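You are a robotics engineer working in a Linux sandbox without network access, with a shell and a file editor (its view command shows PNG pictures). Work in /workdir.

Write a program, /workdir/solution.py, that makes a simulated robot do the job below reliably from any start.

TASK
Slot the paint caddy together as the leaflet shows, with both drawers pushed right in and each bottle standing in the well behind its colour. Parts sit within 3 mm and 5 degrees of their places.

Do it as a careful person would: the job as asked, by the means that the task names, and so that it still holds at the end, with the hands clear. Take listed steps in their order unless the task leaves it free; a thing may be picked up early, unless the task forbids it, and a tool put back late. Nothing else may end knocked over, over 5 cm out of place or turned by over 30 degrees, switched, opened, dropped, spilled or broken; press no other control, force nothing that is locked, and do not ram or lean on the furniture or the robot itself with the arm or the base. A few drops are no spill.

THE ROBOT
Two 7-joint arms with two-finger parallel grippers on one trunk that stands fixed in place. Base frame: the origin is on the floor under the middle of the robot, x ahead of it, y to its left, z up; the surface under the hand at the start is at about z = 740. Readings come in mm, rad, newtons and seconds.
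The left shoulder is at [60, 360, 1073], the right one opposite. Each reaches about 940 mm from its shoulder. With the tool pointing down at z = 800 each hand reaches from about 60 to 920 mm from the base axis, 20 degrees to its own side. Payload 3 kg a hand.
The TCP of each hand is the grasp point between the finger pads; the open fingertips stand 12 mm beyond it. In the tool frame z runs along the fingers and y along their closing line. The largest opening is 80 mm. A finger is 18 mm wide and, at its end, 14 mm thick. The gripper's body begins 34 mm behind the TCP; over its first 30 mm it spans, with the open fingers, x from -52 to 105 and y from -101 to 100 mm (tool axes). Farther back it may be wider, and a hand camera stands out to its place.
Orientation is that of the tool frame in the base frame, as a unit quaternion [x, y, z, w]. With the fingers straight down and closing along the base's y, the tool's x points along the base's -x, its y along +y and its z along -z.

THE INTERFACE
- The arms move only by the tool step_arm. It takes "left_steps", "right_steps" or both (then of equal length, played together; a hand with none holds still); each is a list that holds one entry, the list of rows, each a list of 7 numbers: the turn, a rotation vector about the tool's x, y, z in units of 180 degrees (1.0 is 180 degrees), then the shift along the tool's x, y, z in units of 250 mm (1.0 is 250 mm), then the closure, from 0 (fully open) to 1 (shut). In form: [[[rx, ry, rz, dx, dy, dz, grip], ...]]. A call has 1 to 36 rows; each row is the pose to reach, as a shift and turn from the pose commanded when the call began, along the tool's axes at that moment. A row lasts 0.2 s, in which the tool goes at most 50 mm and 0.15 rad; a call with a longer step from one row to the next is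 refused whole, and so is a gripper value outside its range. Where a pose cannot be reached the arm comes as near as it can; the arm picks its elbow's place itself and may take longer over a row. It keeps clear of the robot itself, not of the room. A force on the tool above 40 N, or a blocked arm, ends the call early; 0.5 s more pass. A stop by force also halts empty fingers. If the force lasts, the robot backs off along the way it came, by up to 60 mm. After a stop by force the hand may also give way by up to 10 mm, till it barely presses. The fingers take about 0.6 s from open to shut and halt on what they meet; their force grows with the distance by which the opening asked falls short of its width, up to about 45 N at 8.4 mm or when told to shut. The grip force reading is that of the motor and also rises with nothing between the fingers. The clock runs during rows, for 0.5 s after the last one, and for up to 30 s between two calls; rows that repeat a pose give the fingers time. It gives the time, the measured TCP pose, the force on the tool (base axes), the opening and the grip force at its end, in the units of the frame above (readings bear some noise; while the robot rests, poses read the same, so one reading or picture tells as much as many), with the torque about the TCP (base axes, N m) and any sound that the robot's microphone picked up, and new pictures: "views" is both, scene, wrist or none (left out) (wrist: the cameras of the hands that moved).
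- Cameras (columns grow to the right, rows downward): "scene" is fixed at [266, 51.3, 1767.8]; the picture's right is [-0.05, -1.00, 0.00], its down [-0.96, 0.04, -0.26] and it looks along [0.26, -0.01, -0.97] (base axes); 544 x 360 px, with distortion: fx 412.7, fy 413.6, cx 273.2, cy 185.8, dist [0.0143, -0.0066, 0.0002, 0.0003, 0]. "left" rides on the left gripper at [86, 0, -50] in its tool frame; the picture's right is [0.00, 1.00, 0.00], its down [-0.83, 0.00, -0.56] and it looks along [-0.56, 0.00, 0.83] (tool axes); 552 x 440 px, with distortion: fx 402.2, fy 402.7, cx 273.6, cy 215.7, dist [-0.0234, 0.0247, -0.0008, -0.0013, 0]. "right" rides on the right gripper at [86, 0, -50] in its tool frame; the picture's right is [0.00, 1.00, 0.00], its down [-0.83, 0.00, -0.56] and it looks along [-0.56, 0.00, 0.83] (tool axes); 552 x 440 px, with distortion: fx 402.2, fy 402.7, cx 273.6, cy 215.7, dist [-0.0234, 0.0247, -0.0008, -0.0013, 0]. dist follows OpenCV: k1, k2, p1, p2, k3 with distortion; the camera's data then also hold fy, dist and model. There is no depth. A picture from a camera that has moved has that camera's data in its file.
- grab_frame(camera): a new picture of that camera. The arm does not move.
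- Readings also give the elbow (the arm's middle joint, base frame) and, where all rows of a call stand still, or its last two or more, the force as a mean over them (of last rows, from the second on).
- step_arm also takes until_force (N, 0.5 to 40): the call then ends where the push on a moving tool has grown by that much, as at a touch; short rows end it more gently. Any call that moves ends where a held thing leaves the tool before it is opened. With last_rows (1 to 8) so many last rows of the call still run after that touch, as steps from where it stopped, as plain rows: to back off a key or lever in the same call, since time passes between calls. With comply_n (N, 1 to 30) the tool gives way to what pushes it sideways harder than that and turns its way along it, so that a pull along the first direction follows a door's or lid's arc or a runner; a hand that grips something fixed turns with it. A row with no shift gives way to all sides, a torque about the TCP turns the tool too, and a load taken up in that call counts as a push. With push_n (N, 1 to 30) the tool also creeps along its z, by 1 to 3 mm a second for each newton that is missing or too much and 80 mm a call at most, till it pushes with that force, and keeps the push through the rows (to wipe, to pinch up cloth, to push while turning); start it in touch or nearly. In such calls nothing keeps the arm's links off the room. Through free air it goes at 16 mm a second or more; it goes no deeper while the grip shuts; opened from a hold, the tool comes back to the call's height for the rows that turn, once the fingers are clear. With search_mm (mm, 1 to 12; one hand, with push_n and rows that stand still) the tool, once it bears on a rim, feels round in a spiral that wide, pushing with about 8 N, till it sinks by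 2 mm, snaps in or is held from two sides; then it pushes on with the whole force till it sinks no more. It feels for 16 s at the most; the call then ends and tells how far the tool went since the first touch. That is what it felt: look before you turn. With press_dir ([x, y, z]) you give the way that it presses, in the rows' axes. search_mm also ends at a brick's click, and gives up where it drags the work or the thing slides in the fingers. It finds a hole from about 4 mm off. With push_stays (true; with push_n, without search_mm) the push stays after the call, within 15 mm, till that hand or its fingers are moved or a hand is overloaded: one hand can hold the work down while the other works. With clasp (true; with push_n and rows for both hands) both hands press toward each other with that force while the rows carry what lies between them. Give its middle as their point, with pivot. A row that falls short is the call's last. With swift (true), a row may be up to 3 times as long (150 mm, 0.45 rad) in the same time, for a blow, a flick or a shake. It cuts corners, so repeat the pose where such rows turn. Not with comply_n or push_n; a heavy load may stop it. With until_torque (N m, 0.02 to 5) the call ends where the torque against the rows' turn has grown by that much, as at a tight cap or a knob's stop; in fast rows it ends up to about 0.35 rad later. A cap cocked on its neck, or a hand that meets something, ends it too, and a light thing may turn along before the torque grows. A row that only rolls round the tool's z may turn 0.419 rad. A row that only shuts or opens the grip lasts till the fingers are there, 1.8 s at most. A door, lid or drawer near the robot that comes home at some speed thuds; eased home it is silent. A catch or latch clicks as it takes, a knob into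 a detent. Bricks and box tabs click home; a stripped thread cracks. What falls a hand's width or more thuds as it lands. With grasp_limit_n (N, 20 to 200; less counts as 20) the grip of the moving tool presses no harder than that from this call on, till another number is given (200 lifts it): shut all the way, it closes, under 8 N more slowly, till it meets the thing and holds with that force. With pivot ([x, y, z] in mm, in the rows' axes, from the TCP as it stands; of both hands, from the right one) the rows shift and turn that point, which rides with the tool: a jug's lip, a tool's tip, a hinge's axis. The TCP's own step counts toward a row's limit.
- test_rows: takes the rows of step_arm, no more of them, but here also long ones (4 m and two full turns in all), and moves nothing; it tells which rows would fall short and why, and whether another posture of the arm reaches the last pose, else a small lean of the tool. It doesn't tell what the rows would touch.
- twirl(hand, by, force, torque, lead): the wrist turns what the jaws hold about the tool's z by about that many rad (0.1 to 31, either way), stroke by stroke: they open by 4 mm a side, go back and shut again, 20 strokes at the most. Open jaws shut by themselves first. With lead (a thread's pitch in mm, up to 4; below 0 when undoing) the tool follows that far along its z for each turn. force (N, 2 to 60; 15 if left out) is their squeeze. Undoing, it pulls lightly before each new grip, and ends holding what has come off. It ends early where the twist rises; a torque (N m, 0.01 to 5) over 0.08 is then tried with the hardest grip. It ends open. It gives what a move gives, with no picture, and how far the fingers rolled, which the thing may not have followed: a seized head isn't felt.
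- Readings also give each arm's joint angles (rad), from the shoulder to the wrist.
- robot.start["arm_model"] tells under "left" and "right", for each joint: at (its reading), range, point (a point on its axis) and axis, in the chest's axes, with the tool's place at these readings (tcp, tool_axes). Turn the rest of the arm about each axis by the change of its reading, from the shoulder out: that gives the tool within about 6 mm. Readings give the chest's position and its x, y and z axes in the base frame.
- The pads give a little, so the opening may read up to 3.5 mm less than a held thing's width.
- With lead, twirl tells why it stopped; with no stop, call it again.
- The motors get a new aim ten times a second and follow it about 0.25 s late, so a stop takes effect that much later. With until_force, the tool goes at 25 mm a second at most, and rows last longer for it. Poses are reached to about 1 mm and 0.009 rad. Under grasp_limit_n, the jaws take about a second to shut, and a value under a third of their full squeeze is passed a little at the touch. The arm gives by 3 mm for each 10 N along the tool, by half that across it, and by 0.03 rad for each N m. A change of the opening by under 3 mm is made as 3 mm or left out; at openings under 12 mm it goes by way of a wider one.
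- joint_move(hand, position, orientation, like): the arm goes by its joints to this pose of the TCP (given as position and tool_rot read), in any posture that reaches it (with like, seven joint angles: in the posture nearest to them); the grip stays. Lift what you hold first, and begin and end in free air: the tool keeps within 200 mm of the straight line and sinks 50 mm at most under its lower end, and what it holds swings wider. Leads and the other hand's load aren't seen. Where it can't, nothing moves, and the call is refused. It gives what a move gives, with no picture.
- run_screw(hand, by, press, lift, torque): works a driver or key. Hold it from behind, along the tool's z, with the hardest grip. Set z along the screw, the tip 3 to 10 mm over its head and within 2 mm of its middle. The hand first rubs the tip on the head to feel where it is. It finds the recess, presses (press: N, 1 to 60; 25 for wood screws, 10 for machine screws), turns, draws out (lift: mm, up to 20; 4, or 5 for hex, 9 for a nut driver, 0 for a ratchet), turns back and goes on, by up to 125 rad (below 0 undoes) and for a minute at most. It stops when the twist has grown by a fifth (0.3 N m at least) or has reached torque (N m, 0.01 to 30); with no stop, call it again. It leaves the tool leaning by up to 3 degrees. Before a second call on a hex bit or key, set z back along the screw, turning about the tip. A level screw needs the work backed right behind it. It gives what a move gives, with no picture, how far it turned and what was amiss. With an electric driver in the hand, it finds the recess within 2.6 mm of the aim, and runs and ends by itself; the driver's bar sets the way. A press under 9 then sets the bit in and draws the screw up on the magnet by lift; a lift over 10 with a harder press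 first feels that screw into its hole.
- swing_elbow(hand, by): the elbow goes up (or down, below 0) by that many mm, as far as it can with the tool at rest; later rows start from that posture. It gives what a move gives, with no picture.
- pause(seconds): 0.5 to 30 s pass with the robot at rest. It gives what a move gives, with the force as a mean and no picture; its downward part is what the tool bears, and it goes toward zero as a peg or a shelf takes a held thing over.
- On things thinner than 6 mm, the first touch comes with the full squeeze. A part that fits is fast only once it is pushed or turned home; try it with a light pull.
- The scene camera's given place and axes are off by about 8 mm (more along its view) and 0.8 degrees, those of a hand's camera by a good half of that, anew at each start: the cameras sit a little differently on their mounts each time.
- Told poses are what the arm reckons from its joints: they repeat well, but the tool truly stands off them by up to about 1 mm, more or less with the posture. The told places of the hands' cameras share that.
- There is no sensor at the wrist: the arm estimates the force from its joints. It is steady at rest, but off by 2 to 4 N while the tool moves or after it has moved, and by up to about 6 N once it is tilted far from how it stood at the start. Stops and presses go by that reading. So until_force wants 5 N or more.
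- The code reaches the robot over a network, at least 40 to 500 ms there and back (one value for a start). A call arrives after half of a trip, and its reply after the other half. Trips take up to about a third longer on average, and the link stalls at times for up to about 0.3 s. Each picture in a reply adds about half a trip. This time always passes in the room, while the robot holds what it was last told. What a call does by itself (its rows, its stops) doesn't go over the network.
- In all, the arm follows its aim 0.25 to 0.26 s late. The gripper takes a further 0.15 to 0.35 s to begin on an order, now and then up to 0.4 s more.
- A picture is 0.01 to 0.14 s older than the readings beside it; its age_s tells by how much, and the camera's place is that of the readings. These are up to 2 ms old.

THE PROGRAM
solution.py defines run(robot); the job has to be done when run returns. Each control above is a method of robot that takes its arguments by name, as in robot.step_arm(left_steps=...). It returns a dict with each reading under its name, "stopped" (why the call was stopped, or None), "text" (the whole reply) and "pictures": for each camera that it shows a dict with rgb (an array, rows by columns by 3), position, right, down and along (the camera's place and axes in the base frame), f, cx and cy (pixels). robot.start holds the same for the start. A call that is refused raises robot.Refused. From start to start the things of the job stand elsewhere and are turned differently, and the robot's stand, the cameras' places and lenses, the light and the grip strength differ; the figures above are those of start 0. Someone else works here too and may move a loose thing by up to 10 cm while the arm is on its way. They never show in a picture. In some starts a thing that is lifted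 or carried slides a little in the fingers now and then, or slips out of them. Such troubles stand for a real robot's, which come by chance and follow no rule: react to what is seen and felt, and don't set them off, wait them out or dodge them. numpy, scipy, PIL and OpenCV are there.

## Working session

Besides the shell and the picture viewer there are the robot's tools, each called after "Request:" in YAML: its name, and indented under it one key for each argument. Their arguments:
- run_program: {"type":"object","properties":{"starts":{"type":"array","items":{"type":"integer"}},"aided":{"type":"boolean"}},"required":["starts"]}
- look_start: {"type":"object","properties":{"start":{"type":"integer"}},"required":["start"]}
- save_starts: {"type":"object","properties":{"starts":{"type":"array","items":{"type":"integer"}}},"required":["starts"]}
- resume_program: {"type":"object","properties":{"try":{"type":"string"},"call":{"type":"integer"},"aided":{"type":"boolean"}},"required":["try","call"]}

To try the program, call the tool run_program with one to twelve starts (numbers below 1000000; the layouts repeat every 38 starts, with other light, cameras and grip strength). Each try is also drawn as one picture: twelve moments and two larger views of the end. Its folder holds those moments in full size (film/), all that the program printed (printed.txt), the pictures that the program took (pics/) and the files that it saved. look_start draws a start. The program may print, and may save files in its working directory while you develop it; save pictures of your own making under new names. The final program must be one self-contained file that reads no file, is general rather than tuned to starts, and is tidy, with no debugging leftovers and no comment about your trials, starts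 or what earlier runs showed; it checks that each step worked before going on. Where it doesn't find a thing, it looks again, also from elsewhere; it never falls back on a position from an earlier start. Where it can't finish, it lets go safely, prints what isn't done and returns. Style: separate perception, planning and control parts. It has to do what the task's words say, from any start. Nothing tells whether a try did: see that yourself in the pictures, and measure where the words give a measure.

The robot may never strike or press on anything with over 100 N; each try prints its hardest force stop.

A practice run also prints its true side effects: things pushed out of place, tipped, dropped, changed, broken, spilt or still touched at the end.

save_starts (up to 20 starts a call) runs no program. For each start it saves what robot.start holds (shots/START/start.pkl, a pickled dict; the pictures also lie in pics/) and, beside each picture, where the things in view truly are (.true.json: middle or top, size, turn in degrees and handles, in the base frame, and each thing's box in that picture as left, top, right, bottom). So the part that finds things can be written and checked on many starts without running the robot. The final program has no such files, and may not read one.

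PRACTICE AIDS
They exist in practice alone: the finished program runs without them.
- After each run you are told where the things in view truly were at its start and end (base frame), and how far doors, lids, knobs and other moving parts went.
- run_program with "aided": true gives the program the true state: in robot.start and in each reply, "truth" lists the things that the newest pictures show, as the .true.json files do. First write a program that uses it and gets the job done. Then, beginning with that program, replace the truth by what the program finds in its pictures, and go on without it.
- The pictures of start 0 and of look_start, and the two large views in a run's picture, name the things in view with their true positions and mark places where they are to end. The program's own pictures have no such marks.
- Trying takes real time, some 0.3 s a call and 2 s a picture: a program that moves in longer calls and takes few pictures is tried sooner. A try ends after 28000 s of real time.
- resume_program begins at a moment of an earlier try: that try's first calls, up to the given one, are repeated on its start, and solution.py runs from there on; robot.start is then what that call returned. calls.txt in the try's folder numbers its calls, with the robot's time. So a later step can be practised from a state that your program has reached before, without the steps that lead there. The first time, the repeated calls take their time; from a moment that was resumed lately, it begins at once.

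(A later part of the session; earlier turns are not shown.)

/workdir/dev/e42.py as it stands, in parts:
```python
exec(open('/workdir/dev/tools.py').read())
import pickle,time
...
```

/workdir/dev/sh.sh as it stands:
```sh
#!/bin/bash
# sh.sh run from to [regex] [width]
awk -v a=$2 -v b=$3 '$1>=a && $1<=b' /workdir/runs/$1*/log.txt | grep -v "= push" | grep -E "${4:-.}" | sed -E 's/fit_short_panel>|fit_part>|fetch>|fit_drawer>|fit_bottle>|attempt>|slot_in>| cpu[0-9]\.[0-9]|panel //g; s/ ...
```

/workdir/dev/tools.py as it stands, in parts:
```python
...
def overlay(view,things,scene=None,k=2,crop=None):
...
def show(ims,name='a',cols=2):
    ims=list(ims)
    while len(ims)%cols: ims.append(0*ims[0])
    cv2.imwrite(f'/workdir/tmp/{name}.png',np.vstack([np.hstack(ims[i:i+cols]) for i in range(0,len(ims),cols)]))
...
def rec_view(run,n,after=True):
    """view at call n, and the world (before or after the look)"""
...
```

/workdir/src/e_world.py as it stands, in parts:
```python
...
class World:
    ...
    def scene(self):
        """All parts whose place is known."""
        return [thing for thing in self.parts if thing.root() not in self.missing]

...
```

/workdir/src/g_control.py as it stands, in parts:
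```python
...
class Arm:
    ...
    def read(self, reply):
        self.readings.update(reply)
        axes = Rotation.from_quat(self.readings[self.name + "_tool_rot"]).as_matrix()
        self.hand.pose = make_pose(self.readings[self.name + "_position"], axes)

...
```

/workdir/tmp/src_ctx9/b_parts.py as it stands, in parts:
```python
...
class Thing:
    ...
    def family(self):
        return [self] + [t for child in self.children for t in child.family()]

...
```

```bash
cd /workdir && bash dev/sh.sh 041_start96 145 176 "" 170 | grep -v "set_opening\|TEXT" | sed 's/holder:[0-9./]* //; s/drawer:[0-9./]* //g; s/[a-z]* bottle:[0-9./]* //g' | head -40
```

```text
 145 309.1 l LOOK pick>grip>expect top:2.2/0.2 base:1.4/0.1 
 146 311.2 l pick>grip>move 2 [743.8, 153.5, 844.2] F [1, 2, -1] w 23.5
 147 314.8 l pick>grip>feel 13 [744.1, 153.8, 795.2] F [1, 1, 0] w 23.5
 148 314.8 l LOOK pick>grip base:0.6/0.1 
 150 318.8 l pick>move 3 [744.1, 153.8, 806.7] F [2, 2, -1] w 5.6
 151 320.9 l pick>lift>move 6 [743.5, 154.2, 919.1] F [1, 0, -2] w 5.6
 152 323.6 l hover>travel>go>move 9 [757.3, -35.0, 919.1] F [0, 0, -1] w 5.6
 153 323.6 l LOOK hover top:2.1/0.0 base:0.3/0.1 HELD back d=[5.29 0.07 3.8 ] r=[-0.02 11.77 0.45] sup=[ 0.83 23. ] 
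 154 330.9 l regrip>travel>go>move 23 [500.7, 225.1, 934.8] F [0, 0, -2] w 5.6
 155 339.0 l hover>regrip>feel 36 [501.3, 225.0, 794.2] F [0, 1, -1] w 5.6
 156 340.5 l hover>regrip>feel 3 [501.8, 224.7, 786.6] F [-4, 1, 10] w 5.6
 158 343.8 l hover>regrip>feel 1 [500.3, 225.9, 781.8] F [-1, 1, -1] w 10.6
 160 347.9 l hover>regrip>lift>move 7 [499.9, 225.4, 918.2] F [0, 0, -1] w 5.6
 161 353.0 l hover>travel>go>move 21 [758.4, -33.9, 918.4] F [2, -1, -3] w 5.6
 162 353.0 l LOOK hover top:0.4/0.2 base:0.3/0.0 HELD back d=[-0. 0. -0.] r=[ 0. -0. 0.] sup=[ 0.49 45. ] 
 163 358.4 l move 13 [758.9, -33.9, 807.5] F [1, -1, -2] w 5.6
 164 359.7 l line_up>move 2 [753.2, -33.7, 807.5] F [1, 1, -2] w 5.6
 165 359.7 l LOOK line_up base:0.6/0.1 HELD back d=[9.38 0.09 6.19] r=[-0.35 18.57 0.28] sup=[ 0.83 18. ] 
 166 362.9 l move 2 [753.0, -33.7, 813.3] F [1, 0, -2] w 5.6
 167 369.2 l regrip>travel>go>move 27 [500.6, 224.0, 942.8] F [-1, 0, -1] w 5.6
 168 377.4 l hover>regrip>feel 36 [500.8, 224.0, 802.4] F [1, 0, -1] w 5.6
 169 379.3 l hover>regrip>feel 5 [500.6, 224.1, 782.3] F [0, 0, 0] w 5.6
 171 382.4 l hover>regrip>feel 1 [500.7, 224.4, 786.2] F [0, 0, -2] w 10.4
 173 386.5 l hover>regrip>lift>move 7 [500.5, 225.0, 918.1] F [0, 0, -1] w 5.6
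 174 391.6 l hover>travel>go>move 21 [759.1, -33.3, 917.5] F [0, 0, -2] w 5.6
 175 391.6 l LOOK hover top:0.5/0.1 base:0.7/0.0 HELD back d=[16.75 -0.52 5.03] r=[ 0.23 37.52 0.04] sup=[ 0.76 38. ] 
 176 399.1 l regrip>travel>go>move 23 [500.8, 225.3, 952.1] F [0, -1, -1] w 5.6
```

```bash
cd /workdir && python - <<'E'
exec(open('/workdir/dev/tools.py').read())
ims=[]
for run,n in (('041_start88',169),('041_start88',171),('041_start96',162),('041_start96',175)):
    v,w=rec_view(run,n); im=overlay(v,w.scene()+[t for t in w.holder.family() if t not in w.scene()],k=1).copy(); cv2.putText(im,v.tag,(4,14),0,.45,(0,255,255)); ims.append(im)
show(ims,cols=2)
E
grep PICK runs/041_start96/log.txt | grep back; grep PICK runs/041_start88/log.txt | grep back
```

```text
 141  299.2 PICK back panel 1.0 l w6 lean 15>15 tcp [-26.   0.  16.]
 231  541.6 PICK back panel 1.0 l w6 lean 11>15 tcp [-26.   0.  16.]
 258  611.8 PICK back panel 0.0 l w6 lean 0>0 tcp [-26.   0.  14.]
 279  658.7 PICK back panel 1.0 l w6 lean 15>15 tcp [-26.   0.  16.]
 106  210.1 PICK back panel 0.2 l w6 lean 0>0 tcp [-26.   0.  14.]
 125  251.1 PICK back panel 0.2 l w6 lean 0>0 tcp [-26.   0.  14.]
 142  285.2 PICK back panel 7.5 l w44 lean 30>55 tcp [56. 14.  0.] r w6 lean 55>42 tcp [-26.   0.  18.]
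 286  606.4 PICK back panel 0.7 l w6 lean 15>15 tcp [-26.   0.  16.]
 307  646.5 PICK back panel 0.2 l w6 lean 0>0 tcp [-26.   0.  14.]
```

View /workdir/tmp/a.png

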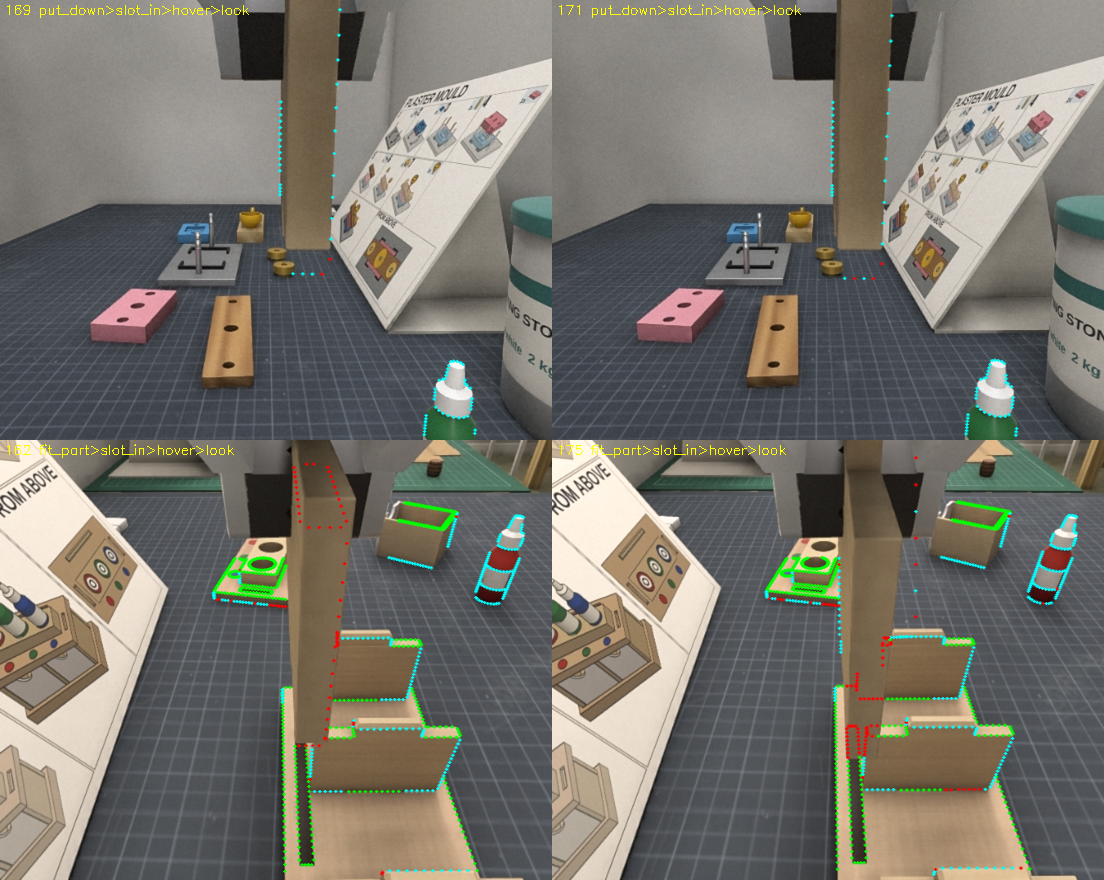

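```bash
cd /workdir && cat dev/e37.py; grep -n "def edges" -A26 src/b_parts.py; grep -n "def sees" -A24 src/c_vision.py; grep -h "HELD back" runs/0[2-4]*/log.txt | grep -E "r=\[ *-?[0-9.]+ +-?([4-9]|[0-9]{2})\." | wc -l
```

```text
# replay the held-panel tracking over recorded looks and compare with the truth
exec(open('/workdir/dev/lib1.py').read())
E=[]
for path in sorted(sum((glob.glob(f'/workdir/runs/{p}*') for p in sys.argv[1:]),[])):
    run=os.path.basename(path)
    if not os.path.exists(path+'/rec.pkl'): continue
    rec=rec_of(run)[1]; truth=dict(rec['truth']); local=None
    for r in rec['views']:
        st=r[13]; held=[k for k,(p,_,_) in enumerate(st['parts'][:12]) if p is not None and p>=12]
        if not held or held[0]<8 or r[12] is None or r[2] not in truth or not('slot_in' in r[1] or 'hover' in r[1]): local=None; continue
        try: v,w=rec_view(run,r[2],after=False)
        except Exception: continue
        t=w.parts[held[0]]; t.parent.pose=v.tool; first=local is None or 'regrip' in open(path+'/log.txt').read().split('\n%4d '%(r[2]-2))[-1][:200]
        if not first: t.local=local
        w.track_held(v,t); local=t.local
        T=[x for x in truth[r[2]] if t.name.split()[0] in x['name']]
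        if not T: continue
        c=t.pose[:3,3]; T=min(T,key=lambda x:np.linalg.norm(np.array(x['centre'])-c)); e=(c-T['centre'])@v.tool[:3,:3]; tilt=np.degrees(np.arccos(abs(t.pose[2,2]))); tt=min(T['tilt'],180-T['tilt'])
        E.append(np.r_[e,tilt-tt])
        if (np.abs(e).max()>2.4 or abs(tilt-tt)>2) and first: print(run,r[2],t.name,e.round(1),'tilt %.1f %.1f'%(tilt,tt))
    rec_of.cache_clear()
E=np.array(E); print(len(E),'mean',E.mean(0),'std',E.std(0),'over2.4',(np.abs(E[:,:3]).max(1)>2.4).sum())
67:    def edges(self, eye, up):
68-        """The edges that face the eye: points, tangents, and for the rim of a lit face the way into it."""
69-        points, normals = self.samples[:, :3], self.samples[:, 3:9].reshape(-1, 2, 3)
70-        widths, ridge = self.samples[:, 9:11], self.samples[:, 11] > 0
71-        distance = np.linalg.norm(eye - points, axis=1, keepdims=True)
72-        facing = np.einsum("nkj,nj->nk", normals, (eye - points) / distance)
73-        tangents = np.cross(normals[:, 0], normals[:, 1])
74-        lit = (normals @ up > 0.7) & (facing > 0.1)
75-        inward = -self.samples[:, 11:] * (lit[:, :, None] * normals[:, ::-1]).sum(1)
76-        broad = (facing * widths / distance).max(1) > 0.016
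77-        outline = ridge & ((facing > 0).sum(1) == 1) & (broad | (np.abs(tangents @ up) > 0.5))
78-        crease = ridge & (facing > 0.2).all(1)
79-        keep = lit.any(1) & (ridge | (facing > 0.1).all(1)) | outline | crease
80-        return points[keep], tangents[keep], inward[keep]
81-
82-
83-class Bottle(Shape):
84-    """A turned part, whose edges depend on where it is seen from."""
85-
86-    PROFILE = np.array([(12, 3), (12, 46), (8, 54), (8.8, 54), (8.8, 64), (5, 67), (3.5, 78)], float)
87-
88-    def __init__(self):
89-        super().__init__("bottle", [box(24, 24, (0, 50)), box(18, 18, (50, 65)), box(9, 9, (65, 78))])
90-        self.hiding = self.boxes * (0.7, 0.7, 1)
91-        self.landmarks = np.outer((0, 78), Z)
92-        self.symmetry = spins(24)
93-
94:    def edges(self, eye, up):
95-        toward = unit([eye[0], eye[1], 0])
96-        across = np.cross(Z, toward)
97-        away = np.hypot(eye[0], eye[1])
98-        points, tangents = [], []
99-        for k in (0, 3, 5):
100-            (r0, z0), (r1, z1) = self.PROFILE[k:k + 2]
101-            slope = (r1 - r0) / (z1 - z0)
102-            cosine = (r0 + slope * (eye[2] - z0)) / max(away, 1e-3)
103-            if abs(cosine) < 0.8:
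104-                for side, z in itertools.product((-1, 1), np.arange(z0 + 1.5, z1 - 1, 2.0)):
105-                    spoke = cosine * toward + side * np.sqrt(1 - cosine ** 2) * across
106-                    points.append((r0 + slope * (z - z0)) * spoke + z * Z)
107-                    tangents.append(unit(slope * spoke + Z))
108-        if away > 36:
109-            arcs = ((3.5, 78, -1), (9, 64, -1), (9, 54, 1), (12.3, 35, 1), (12.3, 16.8, 1), (12, 2, 1))
110-            rims = [(radius, z, side * np.cos(angle) * toward + np.sin(angle) * across)
111-                    for radius, z, side in arcs for angle in np.linspace(-1, 1, 4 + int(radius / 2))]
112-        else:  # seen along its axis, only the outlines of its body and its cap show
113-            rims = [(radius, low if spoke @ eye > radius else high, spoke)
114-                    for radius, low, high in ((12, 2, 46), (8.8, 54, 64)) for spoke in self.symmetry[:, :3, 0]]
115-        points += [radius * spoke + z * Z for radius, z, spoke in rims]
116-        tangents += [np.cross(Z, spoke) for _, _, spoke in rims]
117-        return np.array(points), np.array(tangents), np.zeros((len(points), 3))
118-
119-
120-BASE_HEIGHT, PANEL_HEIGHT, PLATE, BLOCK, TAB = 16.0, 44.0, 8.0, 22.0, 8.0
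68:    def sees(self, points, things):
69-        """Which points lie in the picture and behind neither the fingers nor one of the things."""
70-        seen = self.in_frame(self.project(points))
71-        fingers = finger_boxes(self.opening) + np.array([[-1.5], [1.5]])
72-        for pose, boxes in [(self.tool, fingers)] + [(t.pose, t.shape.hiding) for t in things]:
73-            if seen.any():
74-                back = inv(pose)
75-                seen[seen] = ~rays_blocked(carry(back, points[seen]), carry(back, self.eye), boxes)
76-        return seen
77-
78-    @property
79-    def tint(self):
80-        """Per pixel: log red over green and log blue over green, both relative to the mat, and log brightness."""
81-        if "tint" not in self.memo:
82-            logs = np.log(cv2.GaussianBlur(self.rgb, (0, 0), 1) + 4)
83-            tint = np.dstack([logs[..., 0] - logs[..., 1], logs[..., 2] - logs[..., 1], logs.mean(2)])
84-            if self.mount.cast is None:
85-                values = tint[::4, ::4].reshape(-1, 3)
86-                for spread in (9, 0.12, 0.06):
87-                    middle = np.median(values, axis=0)
88-                    values = values[np.abs(values - middle)[:, :2].max(1) < spread]
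89-                self.mount.cast = np.median(values, axis=0)
90-            self.memo["tint"] = tint - self.mount.cast.astype(np.float32)
91-        return self.memo["tint"]
92-
10
```

```bash
cd /workdir && ls && wc -l src/*.py && cat src/h_job.py
```

```text
dev
pics
runs
shots
solution.py
src
start0
tmp
   105 src/a_head.py
   240 src/b_parts.py
   235 src/c_vision.py
   299 src/d_detect.py
   238 src/e_world.py
   569 src/f_plan.py
   170 src/g_control.py
   694 src/h_job.py
  2550 total


# ======================================================================================
# The job
# ======================================================================================

SURVEY = {"right": ((440, -320, -20), (690, -320, -15), (690, -50, -15)),
          "left": ((440, 240, -20), (690, 240, -15), (440, -30, -20))}  # x, y and pitch of the tool
PLAY = {"panel": 0.8, "top": 0.7, "bottle": 0.9, "drawer": 0.5}  # how well a part must be lined up
ATTEMPTS = 8


class Scout:
    """Moving the hands about the table, and looking with their cameras."""

    def __init__(self, robot):
        readings = dict(robot.start)
        self.arms = [Arm(robot, name, readings) for name in ("right", "left")]
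        self.first_views = [arm.view_of(robot.start) for arm in self.arms]
        self.world = World()
        self.sought = set()  # parts that have been looked for in vain

    def other(self, arm):
        return self.arms[arm is self.arms[0]]

    def go(self, arm, pose):
        obstacles = self.world.obstacles() + [marker(self.other(arm).pose, self.other(arm).boxes())]
        if arm.tangled:
            arm.unwind()
        arm.raise_elbow()
        arm.move(*plan_travel(arm.reach, arm.aim, pose, arm.boxes(), obstacles), pace=STEADY if arm.held else FAST)

    def withdraw(self, arm):
        if not arm.at_rest:
            self.go(arm, arm.rest)
            if arm.wound > 0.2:
                arm.unwind()

    def travel(self, arm, pose):
        """Take a hand to a pose, with the other one out of the way."""
        self.withdraw(self.other(arm))
        self.go(arm, pose)

    def above(self, arm, pose):
        """The pose, raised till the hand and its load are well clear of what stands there."""
        return arm.reach.within(raised(pose, arm.boxes(), max(TRAVEL_LEVEL, self.world.skyline(pose[:3, 3])) + 15))

    def lift(self, arm):
        arm.move(self.above(arm, arm.aim), pace=STEADY)

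    def look(self, arm, around=True):
        """Take a picture and bring the held part, and all around it, up to date. Returns it and the things seen."""
        view = arm.look()
        if arm.held:
            self.world.track_held(view, arm.held)
        return view, self.world.observe(view) if around else []

    def expect(self, arm, thing):
        """Look at a thing; it counts as missing unless it is seen."""
        if thing not in self.look(arm)[1] and not thing.fallen:
            self.world.lose(thing)

    def need(self, *things):
        for thing in things:
            if thing.root() in self.world.missing:
                raise Setback(f"the {thing.root().name} is not to be seen")

    def view_point(self, point, distance, heading, pitch=rad(-15)):
        """Go to look at a point with the hand that suits; heading gives the wanted yaw for an arm."""
        arms = [arm for arm in self.arms if arm.held] or self.arms
        plans = [plan_view(arm, self.world, point, distance, heading(arm), pitch) for arm in arms]
        best = np.argmin([cost + 0.5 * arm.at_rest for arm, (_, cost) in zip(arms, plans)])
        if np.isinf(plans[best][1]):
            raise Setback("there is no place to look from")
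        if not arms[best].held:
            arms[best].set_opening(OPEN)
        self.travel(arms[best], plans[best][0])
        return self.look(arms[best])

    def survey(self, offset=0.0):
        """Look over the whole table from above. Returns the views."""
        views = []
        for arm in self.arms:
            arm.set_opening(OPEN)
            for x, y, pitch in SURVEY[arm.name]:
                self.travel(arm, tool_pose((x, y + offset, TABLE + 325), 0.0, rad(pitch)))
                views.append(arm.look())
        return views

    def get_bearings(self):
        """Find all parts, learn how the cameras sit on the hands and map the free table."""
        world = self.world
        views = self.survey() + self.first_views
        detect_leaflet(views, world.leaflet)
        world.discover(views, [thing for thing in world.missing if thing.shape is not BOTTLE])
        for arm in self.arms[::-1]:
            own = [view for view in views if view.mount is arm.mount]
            wooden = [thing.pose[:3, 3] for thing in world.standing()] or [np.array([600, 0, TABLE])]
            point = min(wooden, key=lambda p: np.linalg.norm(p[:2] - (560, 100 * arm.reach.side)))
            for yaw, pitch in ((80, -10), (0, -25), (-40, 10), (-100, -10)):
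                heading = arm.reach.azimuth(point) + arm.reach.side * rad(yaw)
                pose, cost = plan_view(arm, world, point, 300, heading, rad(pitch))
                if np.isfinite(cost):
                    self.travel(arm, pose)
                    own.append(arm.look())
                    views.append(own[-1])
            world.calibrate(own)
        world.discover(views[::-1], list(world.missing))
        detect_leaflet(views, world.leaflet)
        world.map_mat(views)

    def look_round(self, thing, point):
        """Search the table round a point from three sides, for a missing part and for what it has knocked."""
        world, point, views = self.world, np.clip(point, (300, -540, TABLE), (930, 540, TABLE)), []
        for yaw in rad((0, 70, -70)):
            views.append(self.view_point(point, 330, lambda arm: arm.reach.azimuth(point) + yaw)[0])
            world.discover(views[-1:], [thing])
        if thing not in world.missing and False in [world.track(view, thing, NUDGED) for view in views]:
            world.lose(thing)
        for first_round in (True, False):
            for other in world.missing[::-1]:
                if other is thing or np.linalg.norm(other.pose[:2, 3] - point[:2]) < 150:
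                    world.search_fallen(views, other, point)
            for panel in list(world.holder.children) if first_round else []:
                verdicts = [world.is_seated(view, panel) for view in views]
                if verdicts.count(False) > verdicts.count(True):
                    world.lose(panel)
        if thing.shape is DRAWER and thing.fallen and thing not in world.missing:
            # Only a close look tells a drawer's open side from its bottom.
            for side in thing.pose[:3, 2] * [[1], [-1]]:
                self.view_point(carry(thing.pose, 21 * Z), 170, lambda _: np.arctan2(side[1], side[0]), 0.0)

    def find_missing(self):
        """Look for what is not where it was: first round there, then all over the table."""
        world, searched = self.world, set(self.sought)
        while nearby := [thing for thing in world.missing if thing not in searched and thing.pose[:2, 3].any()]:
            searched.add(nearby[0])
            self.look_round(nearby[0], nearby[0].pose[:3, 3])
        for offset in (50, -50):
            if set(world.missing) - self.sought and not any(arm.held for arm in self.arms):
                views, wanted = self.survey(offset), list(world.missing)
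                for view in views:
                    world.observe(view)
                world.discover(views, list(world.missing))
                for thing in wanted:
                    found = thing not in world.missing
                    self.look_round(thing, thing.pose[:3, 3] if found else likeliest_spot(views, thing, world.scene(), world.room))
        self.sought = set(world.missing)


class Handler(Scout):
    """Taking parts, moving them and putting them down."""

    def __init__(self, robot):
        super().__init__(robot)
        self.pushes = Counter()
        self.hard_to_place = None  # a held part that has not been got back to a resting place

    def grip(self, arm, thing, grasp):
        """Close the fingers on a part, after a look from above it and another one from round it."""
        world, root, planned, boxes = self.world, thing.root(), thing.pose, hand_boxes(grasp.opening)
        arm.set_opening(grasp.opening)
        self.travel(arm, self.above(arm, backed_off(planned @ grasp.pose, 30)))
        self.expect(arm, root)
        target = thing.pose @ grasp.pose
        if root in world.missing or change(planned, thing.pose) > 12:
            raise Setback(f"the {thing.name} has been moved")
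        if separation(target[None], boxes, world.obstacles(thing)).min() < -1:
            raise Setback(f"something is in the way of the {thing.name}")
        near = backed_off(target, 30)
        arm.move(raised(near, boxes), pace=STEADY)
        if arm.feel(near, target, force=12):
            self.look(arm)
            if root in world.missing or change(target, thing.pose @ grasp.pose) > 7:
                raise Setback(f"the {thing.name} has been moved")
            if arm.close_on(grasp):
                return
        world.lose(root if root is world.base else thing)
        raise Setback(f"the fingers did not get hold of the {thing.name}")

    def pick(self, thing, plan):
        """Take a part up, and pass it to the other hand if that is the plan. Returns the last leg of the plan."""
        thing.pose = plan.source
        self.grip(plan.arm, thing, plan.grasp)
        self.hard_to_place = None
        plan.arm.take(thing, plan.grasp)
        plan.arm.move(backed_off(plan.arm.aim, 12), pace=GENTLE)
        self.lift(plan.arm)
        if plan.onward:
            self.hand_over(plan)
        return plan.legs()[-1]

    def hand_over(self, plan):
        giver, taker, grasp, thing = plan.arm, plan.onward.arm, plan.onward.grasp, plan.arm.held
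        self.travel(giver, plan.goal @ plan.grasp.pose)
        self.look(giver, around=False)
        flip = inv(plan.goal) @ plan.onward.source
        taker.set_opening(grasp.opening)
        self.go(taker, thing.pose @ flip @ grasp.pose @ shift(z=-STAND_OFF))
        for distance in (60, 42):
            taker.move(thing.pose @ flip @ grasp.pose @ shift(z=-distance), pace=STEADY)
            self.world.track_held(taker.look(), thing)
        target = thing.pose @ flip @ grasp.pose
        taker.feel(target @ shift(z=-42), target, force=10)
        taken = gap(taker.pose, target)[0] < 6 and giver.has_hold() and taker.close_on(grasp)
        if taken:
            thing.pose = thing.pose @ flip
            taker.take(thing, grasp)
        freed = giver if taken else taker
        freed.set_opening((plan.grasp if taken else grasp).opening)
        freed.move(freed.aim @ shift(z=-STAND_OFF), pace=STEADY)
        self.withdraw(freed)
        if not taken:
            raise Setback(f"the other hand did not get hold of the {thing.name}")
        self.look(taker, around=False)

    def regrip(self, arm):
        """Stand the held panel on the mat, let it settle between the fingers and take it afresh."""
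        panel, grasp = arm.held, arm.grasp
        spots, costs = free_spots(self.world, panel, ())
        goal, cost = best_goal(arm, self.world, panel, grasp, shift(z=PANEL_HEIGHT / 2 + TAB) @ spots, costs)
        if cost > BLOCKED:
            raise Setback(f"there is no place to stand the {panel.name}")
        self.travel(arm, self.above(arm, goal @ grasp.pose))
        arm.feel(shift(z=-4) @ goal @ grasp.pose, force=15)
        arm.set_opening(grasp.width + 5)
        arm.feel(goal @ grasp.pose)
        panel.local = inv(grasp.pose)
        arm.set_opening(0)
        self.lift(arm)

    def hover(self, arm, frame, place, vantage):
        """Carry the held part to above its place, and see the frame from there, wherever it has got to.

        Returns the place, turned about if the part has come to sit in the fingers in a way that needs that.
        """
        planned, turning = None, np.arange(len(arm.held.shape.symmetry)) > 0
        for _ in range(5):
            # The camera sees a held panel edge on, too poorly to place one that has swung.
            if arm.held.shape.kind == "panel" and gap(arm.hold.pose, arm.grasp.pose)[1] > rad(7):
                self.regrip(arm)
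                planned = None
            # The last bit of the way down is felt, so the hand need not be clear there.
            goal, cost = best_goal(arm, self.world, arm.held, arm.hold, [frame.pose @ shift(z=2) @ place], turning)
            place, tool = shift(z=-2) @ inv(frame.pose) @ goal, arm.tool_for(goal)
            if np.isinf(cost) or separation(tool[None], hand_boxes(arm.hold.opening), self.world.obstacles()).min() < 0:
                break
            if planned is not None and change(planned, tool) < 12:
                return place
            planned = tool
            for stand in (vantage, shift(z=100) @ vantage @ vantage):
                self.travel(arm, self.above(arm, arm.tool_for(frame.pose @ stand @ place)))
                if frame in self.look(arm)[1] or change(planned, arm.tool_for(frame.pose @ place)) > 12:
                    break
            else:
                self.world.lose(frame)
            if frame in self.world.missing:
                planned = None
                self.find_missing()
                self.need(frame)
        raise Setback(f"the way to the place of the {arm.held.name} is not free")

    def line_up(self, arm, frame, place):
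        """Hold a part just short of its place in a frame. Returns False if a picture there shows it to be far off."""
        tolerance = PLAY[arm.held.shape.kind]
        for _ in range(4):
            target = frame.pose @ place
            arm.move(arm.tool_for(target), pace=GENTLE)
            arm.settle(target, tolerance)
            self.look(arm, around=arm.held.shape is not TOP)
            self.need(frame)
            if misfit(arm.held, frame.pose @ place) < tolerance + 0.3:
                return True
            if change(arm.held.pose, frame.pose @ place) > 10:
                return False
        arm.settle(frame.pose @ place, tolerance)
        return True

    def slot_in(self, arm, frame, place):
        """Lower the held part into its slots or its well, and let go once it is down."""
        thing = arm.held
        depth = BLOCK - PLATE if thing.shape is BOTTLE else TAB
        ahead = unit((place @ inv(thing.local))[:3, 0] * (1, 1, 0))
        # The top would hide the frame from the camera, and the back panel would graze the short ones on its way down.
        vantage = shift(*{TOP: -55 * ahead, BACK_PANEL: 6 * Y}.get(thing.shape, 0 * Y))
        for error in (0, 0, 1.2, -1.2, 0):
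            place = self.hover(arm, frame, place, vantage)
            ready = shift(*error * ahead + (depth + 5) * Z) @ place
            if thing.shape is BACK_PANEL:
                arm.move(arm.tool_for(frame.pose @ vantage @ ready), pace=GENTLE)
            if self.line_up(arm, frame, ready):
                level = (frame.pose @ place)[2, 3]
                arm.feel(shift(z=level - thing.pose[2, 3] - 0.5) @ arm.aim)
                if thing.pose[2, 3] - level < depth / 2:
< truncated lines 313-412 >
...ide what a panel stands in by that panel, or else park a part that is in the way. Returns whether it slid."""
        carrier, arm = handle.parent, plan.arm
        hands = plan.path @ handle.local @ plan.grasp.pose
        swept = [(carrier.shape.boxes + [[-4], [4]], plan.path[2:]), (hand_boxes(plan.grasp.opening), hands), *room]
        if self.clear_way(swept, carrier.family()):
            return False
        self.grip(arm, handle, plan.grasp)
        hold, grip = inv(plan.path[0]) @ shift(z=0.7) @ arm.aim, inv(carrier.pose) @ arm.pose
        arm.follow([pose for leg in zip(plan.path, plan.path[1:]) for pose in arm.reach.line(*(leg @ hold), (15, 0.1))])
        carrier.pose = arm.pose @ inv(grip)
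        arm.set_opening(plan.grasp.opening)
        self.lift(arm)
        self.expect(arm, carrier)
        return True

    def take_stock(self):
        """Find what is missing, and stand up what has fallen as far as that can be done now."""
        world = self.world
        for _ in range(12):
            self.find_missing()
            fallen = [thing for thing in world.standing() if thing.fallen]
            plans = [(plan_rescue(self.arms, world, thing), thing) for thing in fallen]
            plan, thing = min(plans, key=lambda pair: pair[0].cost, default=(Transfer(np.inf), None))
            hemming_in = world.base in world.standing() and any(is_near(t, world.base.family(), 50) for t in fallen)
            if plan.arm is not None:
                self.park(thing, plan)
            elif not self.push(fallen + [world.base] * hemming_in, partial(rescue_cost, self.arms, world, fallen)):
                return

    def bring_holder_near(self):
        """Slide the holder a little, if one of its panels is hard to reach where it stands. Returns whether it slid."""
        world, holder = self.world, self.world.holder
        for _ in range(6):
            self.take_stock()
            self.need(holder)
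            sites, costs = holder_sites(self.arms, world)
            plans = [(plan_slide(self.arms, world, panel, sites, costs), panel) for panel in holder.children]
            (plan, handle), before = min(plans, key=lambda pair: pair[0].cost), holder.pose
            if plan.arm is None:
                break
            if self.slide(handle, plan):
                world.holder_shift += (holder.pose - before)[:3, 3]
                return True
        return False

    def fetch(self, things, places, costs=0.0):
        """Pick up one of the things in a way that suits one of the places in the base. Returns the arm and that place."""
        world = self.world

        def direct(thing):
            goals = world.base.pose @ np.array(places)
            return plan_transfers(self.arms, world, thing, [thing.pose], goals, FITTING_GRASPS[thing.shape], costs)[0]

        def by_stages(thing):
            if not world.is_loose(thing):
                return Transfer(np.inf)
            return plan_parking(self.arms, world, thing, goals=world.base.pose @ np.array(places))

        def after_push(thing, was_away, _):
            # Where no single push makes the part fetchable, one that brings it nearer will do for now.
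            gain = was_away - remoteness(self.arms, thing)
            return min(direct(thing).cost, by_stages(thing).cost + 4, 40 - gain / 5 if gain > 10 else np.inf)

        for _ in range(10):
            self.take_stock()
            self.need(world.base)
            ready = [thing for thing in things if thing in world.scene() and not thing.fallen and thing.parent is not world.base]
            if not ready:
                raise Setback(f"no {things[0].name} is ready to be taken")
            thing, plan = min(((thing, direct(thing)) for thing in ready), key=lambda pair: pair[1].cost)
            staged = by_stages(thing) if plan.cost > 5 else Transfer(np.inf)
            if staged.cost + 2 < plan.cost:
                self.park(thing, staged)
            elif plan.arm is None:
                movable = [thing, world.base] if world.is_loose(thing) else [world.base]
                slid = thing.parent is world.holder and self.bring_holder_near()
                if not slid and not self.push(movable, partial(after_push, thing, remoteness(self.arms, thing))):
                    raise Setback(f"the {thing.name} is out of reach")
            elif not self.is_blocked(thing, plan):
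                place = inv(world.base.pose) @ plan.goal
                return self.pick(thing, plan).arm, place
        raise Setback(f"the way to the {things[0].name} does not get free")

    def recover(self):
        """After a setback: put away what is still held, open the hands and raise them."""
        self.sought = set()
        for arm in sorted(self.arms, key=lambda arm: arm.held is not None):
            if arm.held and not arm.has_hold():
                self.world.lose(arm.held)
            if arm.held:
                self.lift(arm)
                self.put_away(arm)
            elif arm.asked_opening == 0:
                arm.set_opening(arm.opening + 16)
            if lowest(arm.aim, arm.boxes()) < TRAVEL_LEVEL:
                arm.move(backed_off(arm.aim, 30), pace=GENTLE)
            self.lift(arm)


@dataclass
class Step:
    """A step of the job. Unless the state of the table tells whether it is done, it is done once it has gone through."""
    name: str
    action: object
    done: bool = None
    vital: bool = False  # whether the later steps build on it


class Job(Handler):
    """The leaflet's steps, each with its checks."""

    def __init__(self, robot):
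        super().__init__(robot)
        self.once_done, self.tries = set(), Counter()

    def site_base(self):
        """Slide the base, by a panel that stands in it, to where both hands can work on it from the front."""
        world, base = self.world, self.world.base
        for _ in range(10):
            self.take_stock()
            self.need(base)
            plan = plan_slide(self.arms, world, base.children[0], *base_sites(self.arms, world))
            world.site = base.pose if plan.arm is None else plan.path[-1]
            if plan.arm is None or self.slide(base.children[0], plan, room=[(WORK_SPACE, [world.site])]):
                return

    def make_room(self):
        """Set aside the parts that the growing caddy would hem in."""
        for thing in self.world.standing():
            if self.world.is_loose(thing) and thing not in self.world.missing and is_hemmed_in(self.arms, self.world, thing):
                plan = plan_parking(self.arms, self.world, thing)
                if plan.arm is not None:
                    self.park(thing, plan)

    def fit_part(self, things):
        base = self.world.base
        places = self.world.empty_places(things[0], base)
        arm, place = self.fetch(things, places, [abs(place[0, 3]) / 130 for place in places])
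        self.slot_in(arm, base, place)

    def enter_drawer(self):
        """Carry a drawer to an empty opening and slide it in as far as the fingers can go with it. Returns it."""
        world, base = self.world, self.world.base
        arm, place = self.fetch(world.drawers, [place @ DRAWER_OUT for place in world.empty_places(world.drawers[0], base)])
        drawer, place = arm.held, place @ inv(DRAWER_OUT)
        easier = min((1, -1), key=lambda side: arm.reach.strain(arm.tool_for(base.pose @ place @ drawer_way(side, 1))).max())
        for side, height in ((easier, 1), (-easier, 1), (easier, 0.3), (-easier, 1.7)):
            first, *way = place @ drawer_way(side, height)
            self.hover(arm, base, place @ DRAWER_OUT, vantage=shift(0, 25, 110))
            arm.move(*(arm.tool_for(base.pose @ shift(0, -8, z) @ first) for z in (110, 0)), pace=STEADY)
            if not self.line_up(arm, base, first):
                arm.move(base.pose @ shift(y=-8) @ inv(base.pose) @ arm.aim, pace=GENTLE)
                continue
            before, hold = base.pose, inv(base.pose @ first) @ arm.aim
            # A drawer that catches does not stop the hand: it shoves the caddy along.
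            went = arm.feel(*(before @ np.array(way) @ hold)) and base in world.observe(arm.look())
            if went and (inv(before) @ base.pose)[1, 3] < 3 and arm.feel(before @ place @ DRAWER_LET_GO @ hold):
                arm.let_go()
                drawer.seat(base, place @ DRAWER_LET_GO @ shift(z=-1))
                arm.move(before @ shift(y=-8) @ inv(before) @ arm.aim, pace=GENTLE)
                self.lift(arm)
                return drawer
            arm.move(before @ place @ shift(0, -86, height) @ hold, pace=GENTLE)
        raise Setback("the drawer does not go in")

    def push_home(self, drawer):
        """Push a drawer right in with the shut fingers."""
        base, x = self.world.base, drawer.local[0, 3]
        stroke = np.array([pushing_pose(x, DRAWER_Y - 33 + y) for y in (-42, 3)])
        for _ in range(5):
            self.take_stock()
            self.need(base)
            if not self.clear_way([(hand_boxes(0), base.pose @ stroke)], base.family()):
                break
        arm = min(self.arms, key=lambda a: a.reach.strain(base.pose @ stroke).max() + 2 * a.at_rest)
        arm.set_opening(0)
        self.travel(arm, raised(base.pose @ stroke[0], arm.boxes(), TRAVEL_LEVEL + 50))
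        self.look(arm)
        self.need(base)
        start, end = base.pose @ stroke
        arm.move(raised(start, arm.boxes()), pace=STEADY)
        if arm.feel(start, force=12):
            arm.feel(end, force=12)
            arm.move(start, pace=GENTLE)
        self.lift(arm)
        drawer.local = shift(x, DRAWER_Y, BASE_HEIGHT)

    def view_front(self):
        base = self.world.base
        view, seen = self.view_point(carry(base.pose, (0, -30, 45)), 230, lambda _: yaw_of(base.pose) + np.pi / 2, rad(5))
        if base not in seen:
            self.world.lose(base)
            self.need(base)
        return view

    def check_drawer(self, view, drawer):
        front = drawer_front(view, self.world.base, drawer.local[0, 3])
        if front is None or front < DRAWER_Y - 33 - 2.7:
            drawer.local = drawer.local @ shift(y=-20)
            raise Setback("the drawer is not right in")

    def fit_drawer(self):
        entered = [d for d in self.world.drawers if d.parent is self.world.base and d.local[1, 3] < DRAWER_Y - 1]
        drawer = entered[0] if entered else self.enter_drawer()
        self.push_home(drawer)
        self.check_drawer(self.view_front(), drawer)

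    def fit_bottle(self, bottle):
        for _ in range(3):
            if self.world.well_colours() is None:
                self.view_front()
        if self.world.well_colours() is None:
            raise Setback("the colours before the wells are not clear")
        self.fit_part([bottle])

    def inspect(self):
        """Look the caddy over once more; what is not in its place becomes a step to do again."""
        view = self.view_front()
        for part in list(self.world.base.children):
            if part.shape is DRAWER:
                self.check_drawer(view, part)
            elif part.shape is BOTTLE:
                self.confirm(view, part)

    def review(self):
        """After a setback: free the hands, see to what is astray, and see that no panel has been knocked out."""
        self.recover()
        self.take_stock()
        if self.world.base.children and self.world.top.parent is not self.world.base:
            view = self.view_front()
            for panel in list(self.world.base.children):
                self.confirm(view, panel)

    def steps_left(self):
        """The steps that are still to do, in the leaflet's order."""
        world, once_done = self.world, self.once_done
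        fitted = Counter(t.shape for t in world.base.children if t.shape is not DRAWER or t.local[1, 3] > DRAWER_Y - 1)
        sited = fitted[TOP] or world.site is not None and misfit(world.base, world.site) < 25
        short_panel = partial(self.fit_part, world.short_panels)
        steps = [Step("survey of the table", self.get_bearings, vital=True),
                 Step("placing of the holder", self.bring_holder_near),
                 Step("first short panel", short_panel, fitted[SHORT_PANEL] > 0, vital=True),
                 Step("placing of the base", self.site_base, sited),
                 Step("clearing round the base", self.make_room),
                 Step("second short panel", short_panel, fitted[SHORT_PANEL] > 1, vital=True),
                 Step("third short panel", short_panel, fitted[SHORT_PANEL] > 2, vital=True),
                 Step("back panel", partial(self.fit_part, [world.back_panel]), fitted[BACK_PANEL], vital=True),
                 Step("top", partial(self.fit_part, [world.top]), fitted[TOP], vital=True),
                 Step("first drawer", self.fit_drawer, fitted[DRAWER] > 0),
                 Step("second drawer", self.fit_drawer, fitted[DRAWER] > 1),
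                 *(Step(b.name, partial(self.fit_bottle, b), b.parent is world.base) for b in world.bottles[::-1]),
                 Step("last check", self.inspect)]
        return [step for step in steps if not (step.name in once_done if step.done is None else step.done)]

    def next_step(self):
        """The first step left that is still worth a try, unless it builds on one that has been given up."""
        for step in self.steps_left():
            if self.tries[step.name] < ATTEMPTS:
                return step
            if step.vital:
                break
        return None

    def attempt(self, name, action):
        """Returns whether the action went through."""
        try:
            action()
        except Setback as setback:
            print(f"{name}: {setback}")
            return False
        return True

    def wind_up(self):
        """Leave nothing in the hands, and take them clear of the table."""
        for _ in range(3):
            if self.attempt("putting away", self.recover):
                break
        for arm in self.arms:
            for _ in range(2):
                self.attempt("withdrawing", partial(self.withdraw, arm))

    def run(self):
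        in_order, fewest_left = True, np.inf
        while step := self.next_step():
            if not in_order:
                in_order = self.attempt(step.name, self.review)
                self.tries[step.name] += not in_order
            else:
                in_order = self.attempt(step.name, step.action)
                self.tries[step.name] += 1
                self.once_done |= {step.name} if in_order else set()
            if len(self.steps_left()) < fewest_left:
                # What has been given up may work now that the table has changed.
                fewest_left, self.tries = len(self.steps_left()), Counter()
        self.wind_up()
        left = [step.name for step in self.steps_left()]
        print("Not done: " + ", ".join(left) if left else "The caddy is put together.")


def run(robot):
    Job(robot).run()
```

```bash
cd /workdir && sed -n 310,415p src/h_job.py
```

```text
    def set_down(self, arm, goal):
        """Lower the held part till it rests, and let go of it."""
        thing = arm.held
        self.travel(arm, self.above(arm, arm.tool_for(goal)))
        self.look(arm)
        arm.move(arm.tool_for(shift(z=15) @ goal), pace=GENTLE)
        arm.feel(arm.tool_for(shift(z=-6) @ goal))
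        arm.let_go()
        self.lift(arm)
        self.world.lose(thing)
        self.look(arm)

    def put_down(self, arm, goal):
        """Leave the held part at one of its resting places."""
        thing, holder = arm.held, self.world.holder
        if thing.shape.kind == "panel":
            places = alike(self.world.empty_places(thing, holder), thing.shape).reshape(-1, 4, 4)
            self.slot_in(arm, holder, min(places, key=lambda place: change(holder.pose @ place, goal)))
        else:
            self.set_down(arm, goal)

    def put_away(self, arm):
        """Get rid of the held part: to a resting place, or if that fails, to any free spot."""
        thing, second_try = arm.held, arm.held is self.hard_to_place
        self.hard_to_place = thing
        goal, cost = best_goal(arm, self.world, thing, arm.hold, *resting_places(self.arms, self.world, thing))
        if cost < BLOCKED + 2 and not second_try:
            self.put_down(arm, goal)
        else:
            self.set_down(arm, plan_laying_down(arm, self.world))

    def clear_way(self, boxes_at, ignoring, depth=0):
        """Park the first loose part that is in the way of these boxes at these poses. Returns whether one was."""
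        world = self.world
        in_way = [t for boxes, poses in boxes_at for t in blockers(world, np.array(poses), boxes, world.obstacles(*ignoring))]
        in_way = [thing for thing in in_way if world.is_loose(thing)]
        if in_way:
            keep_out = [marker(pose, boxes) for boxes, poses in boxes_at for pose in poses]
            self.park(in_way[0], plan_parking(self.arms, world, in_way[0], keep_out), depth + 1)
        return bool(in_way)

    def is_blocked(self, thing, plan, depth=0):
        if plan.arm is None or depth > 3:
            raise Setback(f"there is no way to take the {thing.name}")
        hands = [(hand_boxes(leg.grasp.opening), [leg.source @ leg.grasp.pose, leg.goal @ leg.grasp.pose]) for leg in plan.legs()]
        return self.clear_way(hands, [thing], depth)

    def park(self, thing, plan, depth=0):
        """Carry out a plan that ends at a resting place, or else do the first thing that clears its way."""
        if not self.is_blocked(thing, plan, depth):
            last = self.pick(thing, plan)
            self.put_down(last.arm, last.goal)

    def push(self, things, onward):
        """Push one of the things to where the next step gets cheapest. Returns whether there was a way."""
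        world = self.world
        plans = [(plan_drag(self.arms, world, thing, partial(onward, thing)), thing) for thing in things if self.pushes[thing] < 8]
        drag, thing = min(plans, key=lambda plan: plan[0].cost, default=(Drag(np.inf), None))
        if drag.arm is None:
            return False
        arm, planned = drag.arm, thing.pose
        shifts = [shift(*drag.way * share) for share in (0, 0.3, 0.65, 1)]
        if self.clear_way([(hand_boxes(drag.opening), shifts @ drag.start), (thing.shape.boxes, shifts[1:] @ planned)], thing.family()):
            return True
        self.pushes[thing] += 1
        arm.set_opening(drag.opening)
        self.travel(arm, self.above(arm, drag.start))
        self.expect(arm, thing)
        if thing in world.missing or change(planned, thing.pose) > 12:
            raise Setback(f"the {thing.name} has been moved")
        start, direction = shift(*(thing.pose - planned)[:2, 3]) @ drag.start, unit(drag.way)
        if arm.feel(start, force=10):
            arm.feel(shift(*drag.way + HOOK_GAP * direction) @ start, force=20)
            thing.pose = shift(*max((arm.pose - start)[:3, 3] @ direction - HOOK_GAP, 0) * direction) @ thing.pose
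            arm.move(shift(*-4 * direction) @ arm.aim, pace=GENTLE)
        self.lift(arm)
        if thing.fallen:
            world.lose(thing)
        else:
            self.expect(arm, thing)
        return True

    def slide(self, handle, plan, room=()):
        """Slide what a panel stands in by that panel, or else park a part that is in the way. Returns whether it slid."""
        carrier, arm = handle.parent, plan.arm
        hands = plan.path @ handle.local @ plan.grasp.pose
        swept = [(carrier.shape.boxes + [[-4], [4]], plan.path[2:]), (hand_boxes(plan.grasp.opening), hands), *room]
        if self.clear_way(swept, carrier.family()):
            return False
        self.grip(arm, handle, plan.grasp)
        hold, grip = inv(plan.path[0]) @ shift(z=0.7) @ arm.aim, inv(carrier.pose) @ arm.pose
        arm.follow([pose for leg in zip(plan.path, plan.path[1:]) for pose in arm.reach.line(*(leg @ hold), (15, 0.1))])
        carrier.pose = arm.pose @ inv(grip)
        arm.set_opening(plan.grasp.opening)
        self.lift(arm)
        self.expect(arm, carrier)
        return True

    def take_stock(self):
        """Find what is missing, and stand up what has fallen as far as that can be done now."""
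        world = self.world
        for _ in range(12):
            self.find_missing()
            fallen = [thing for thing in world.standing() if thing.fallen]
            plans = [(plan_rescue(self.arms, world, thing), thing) for thing in fallen]
```

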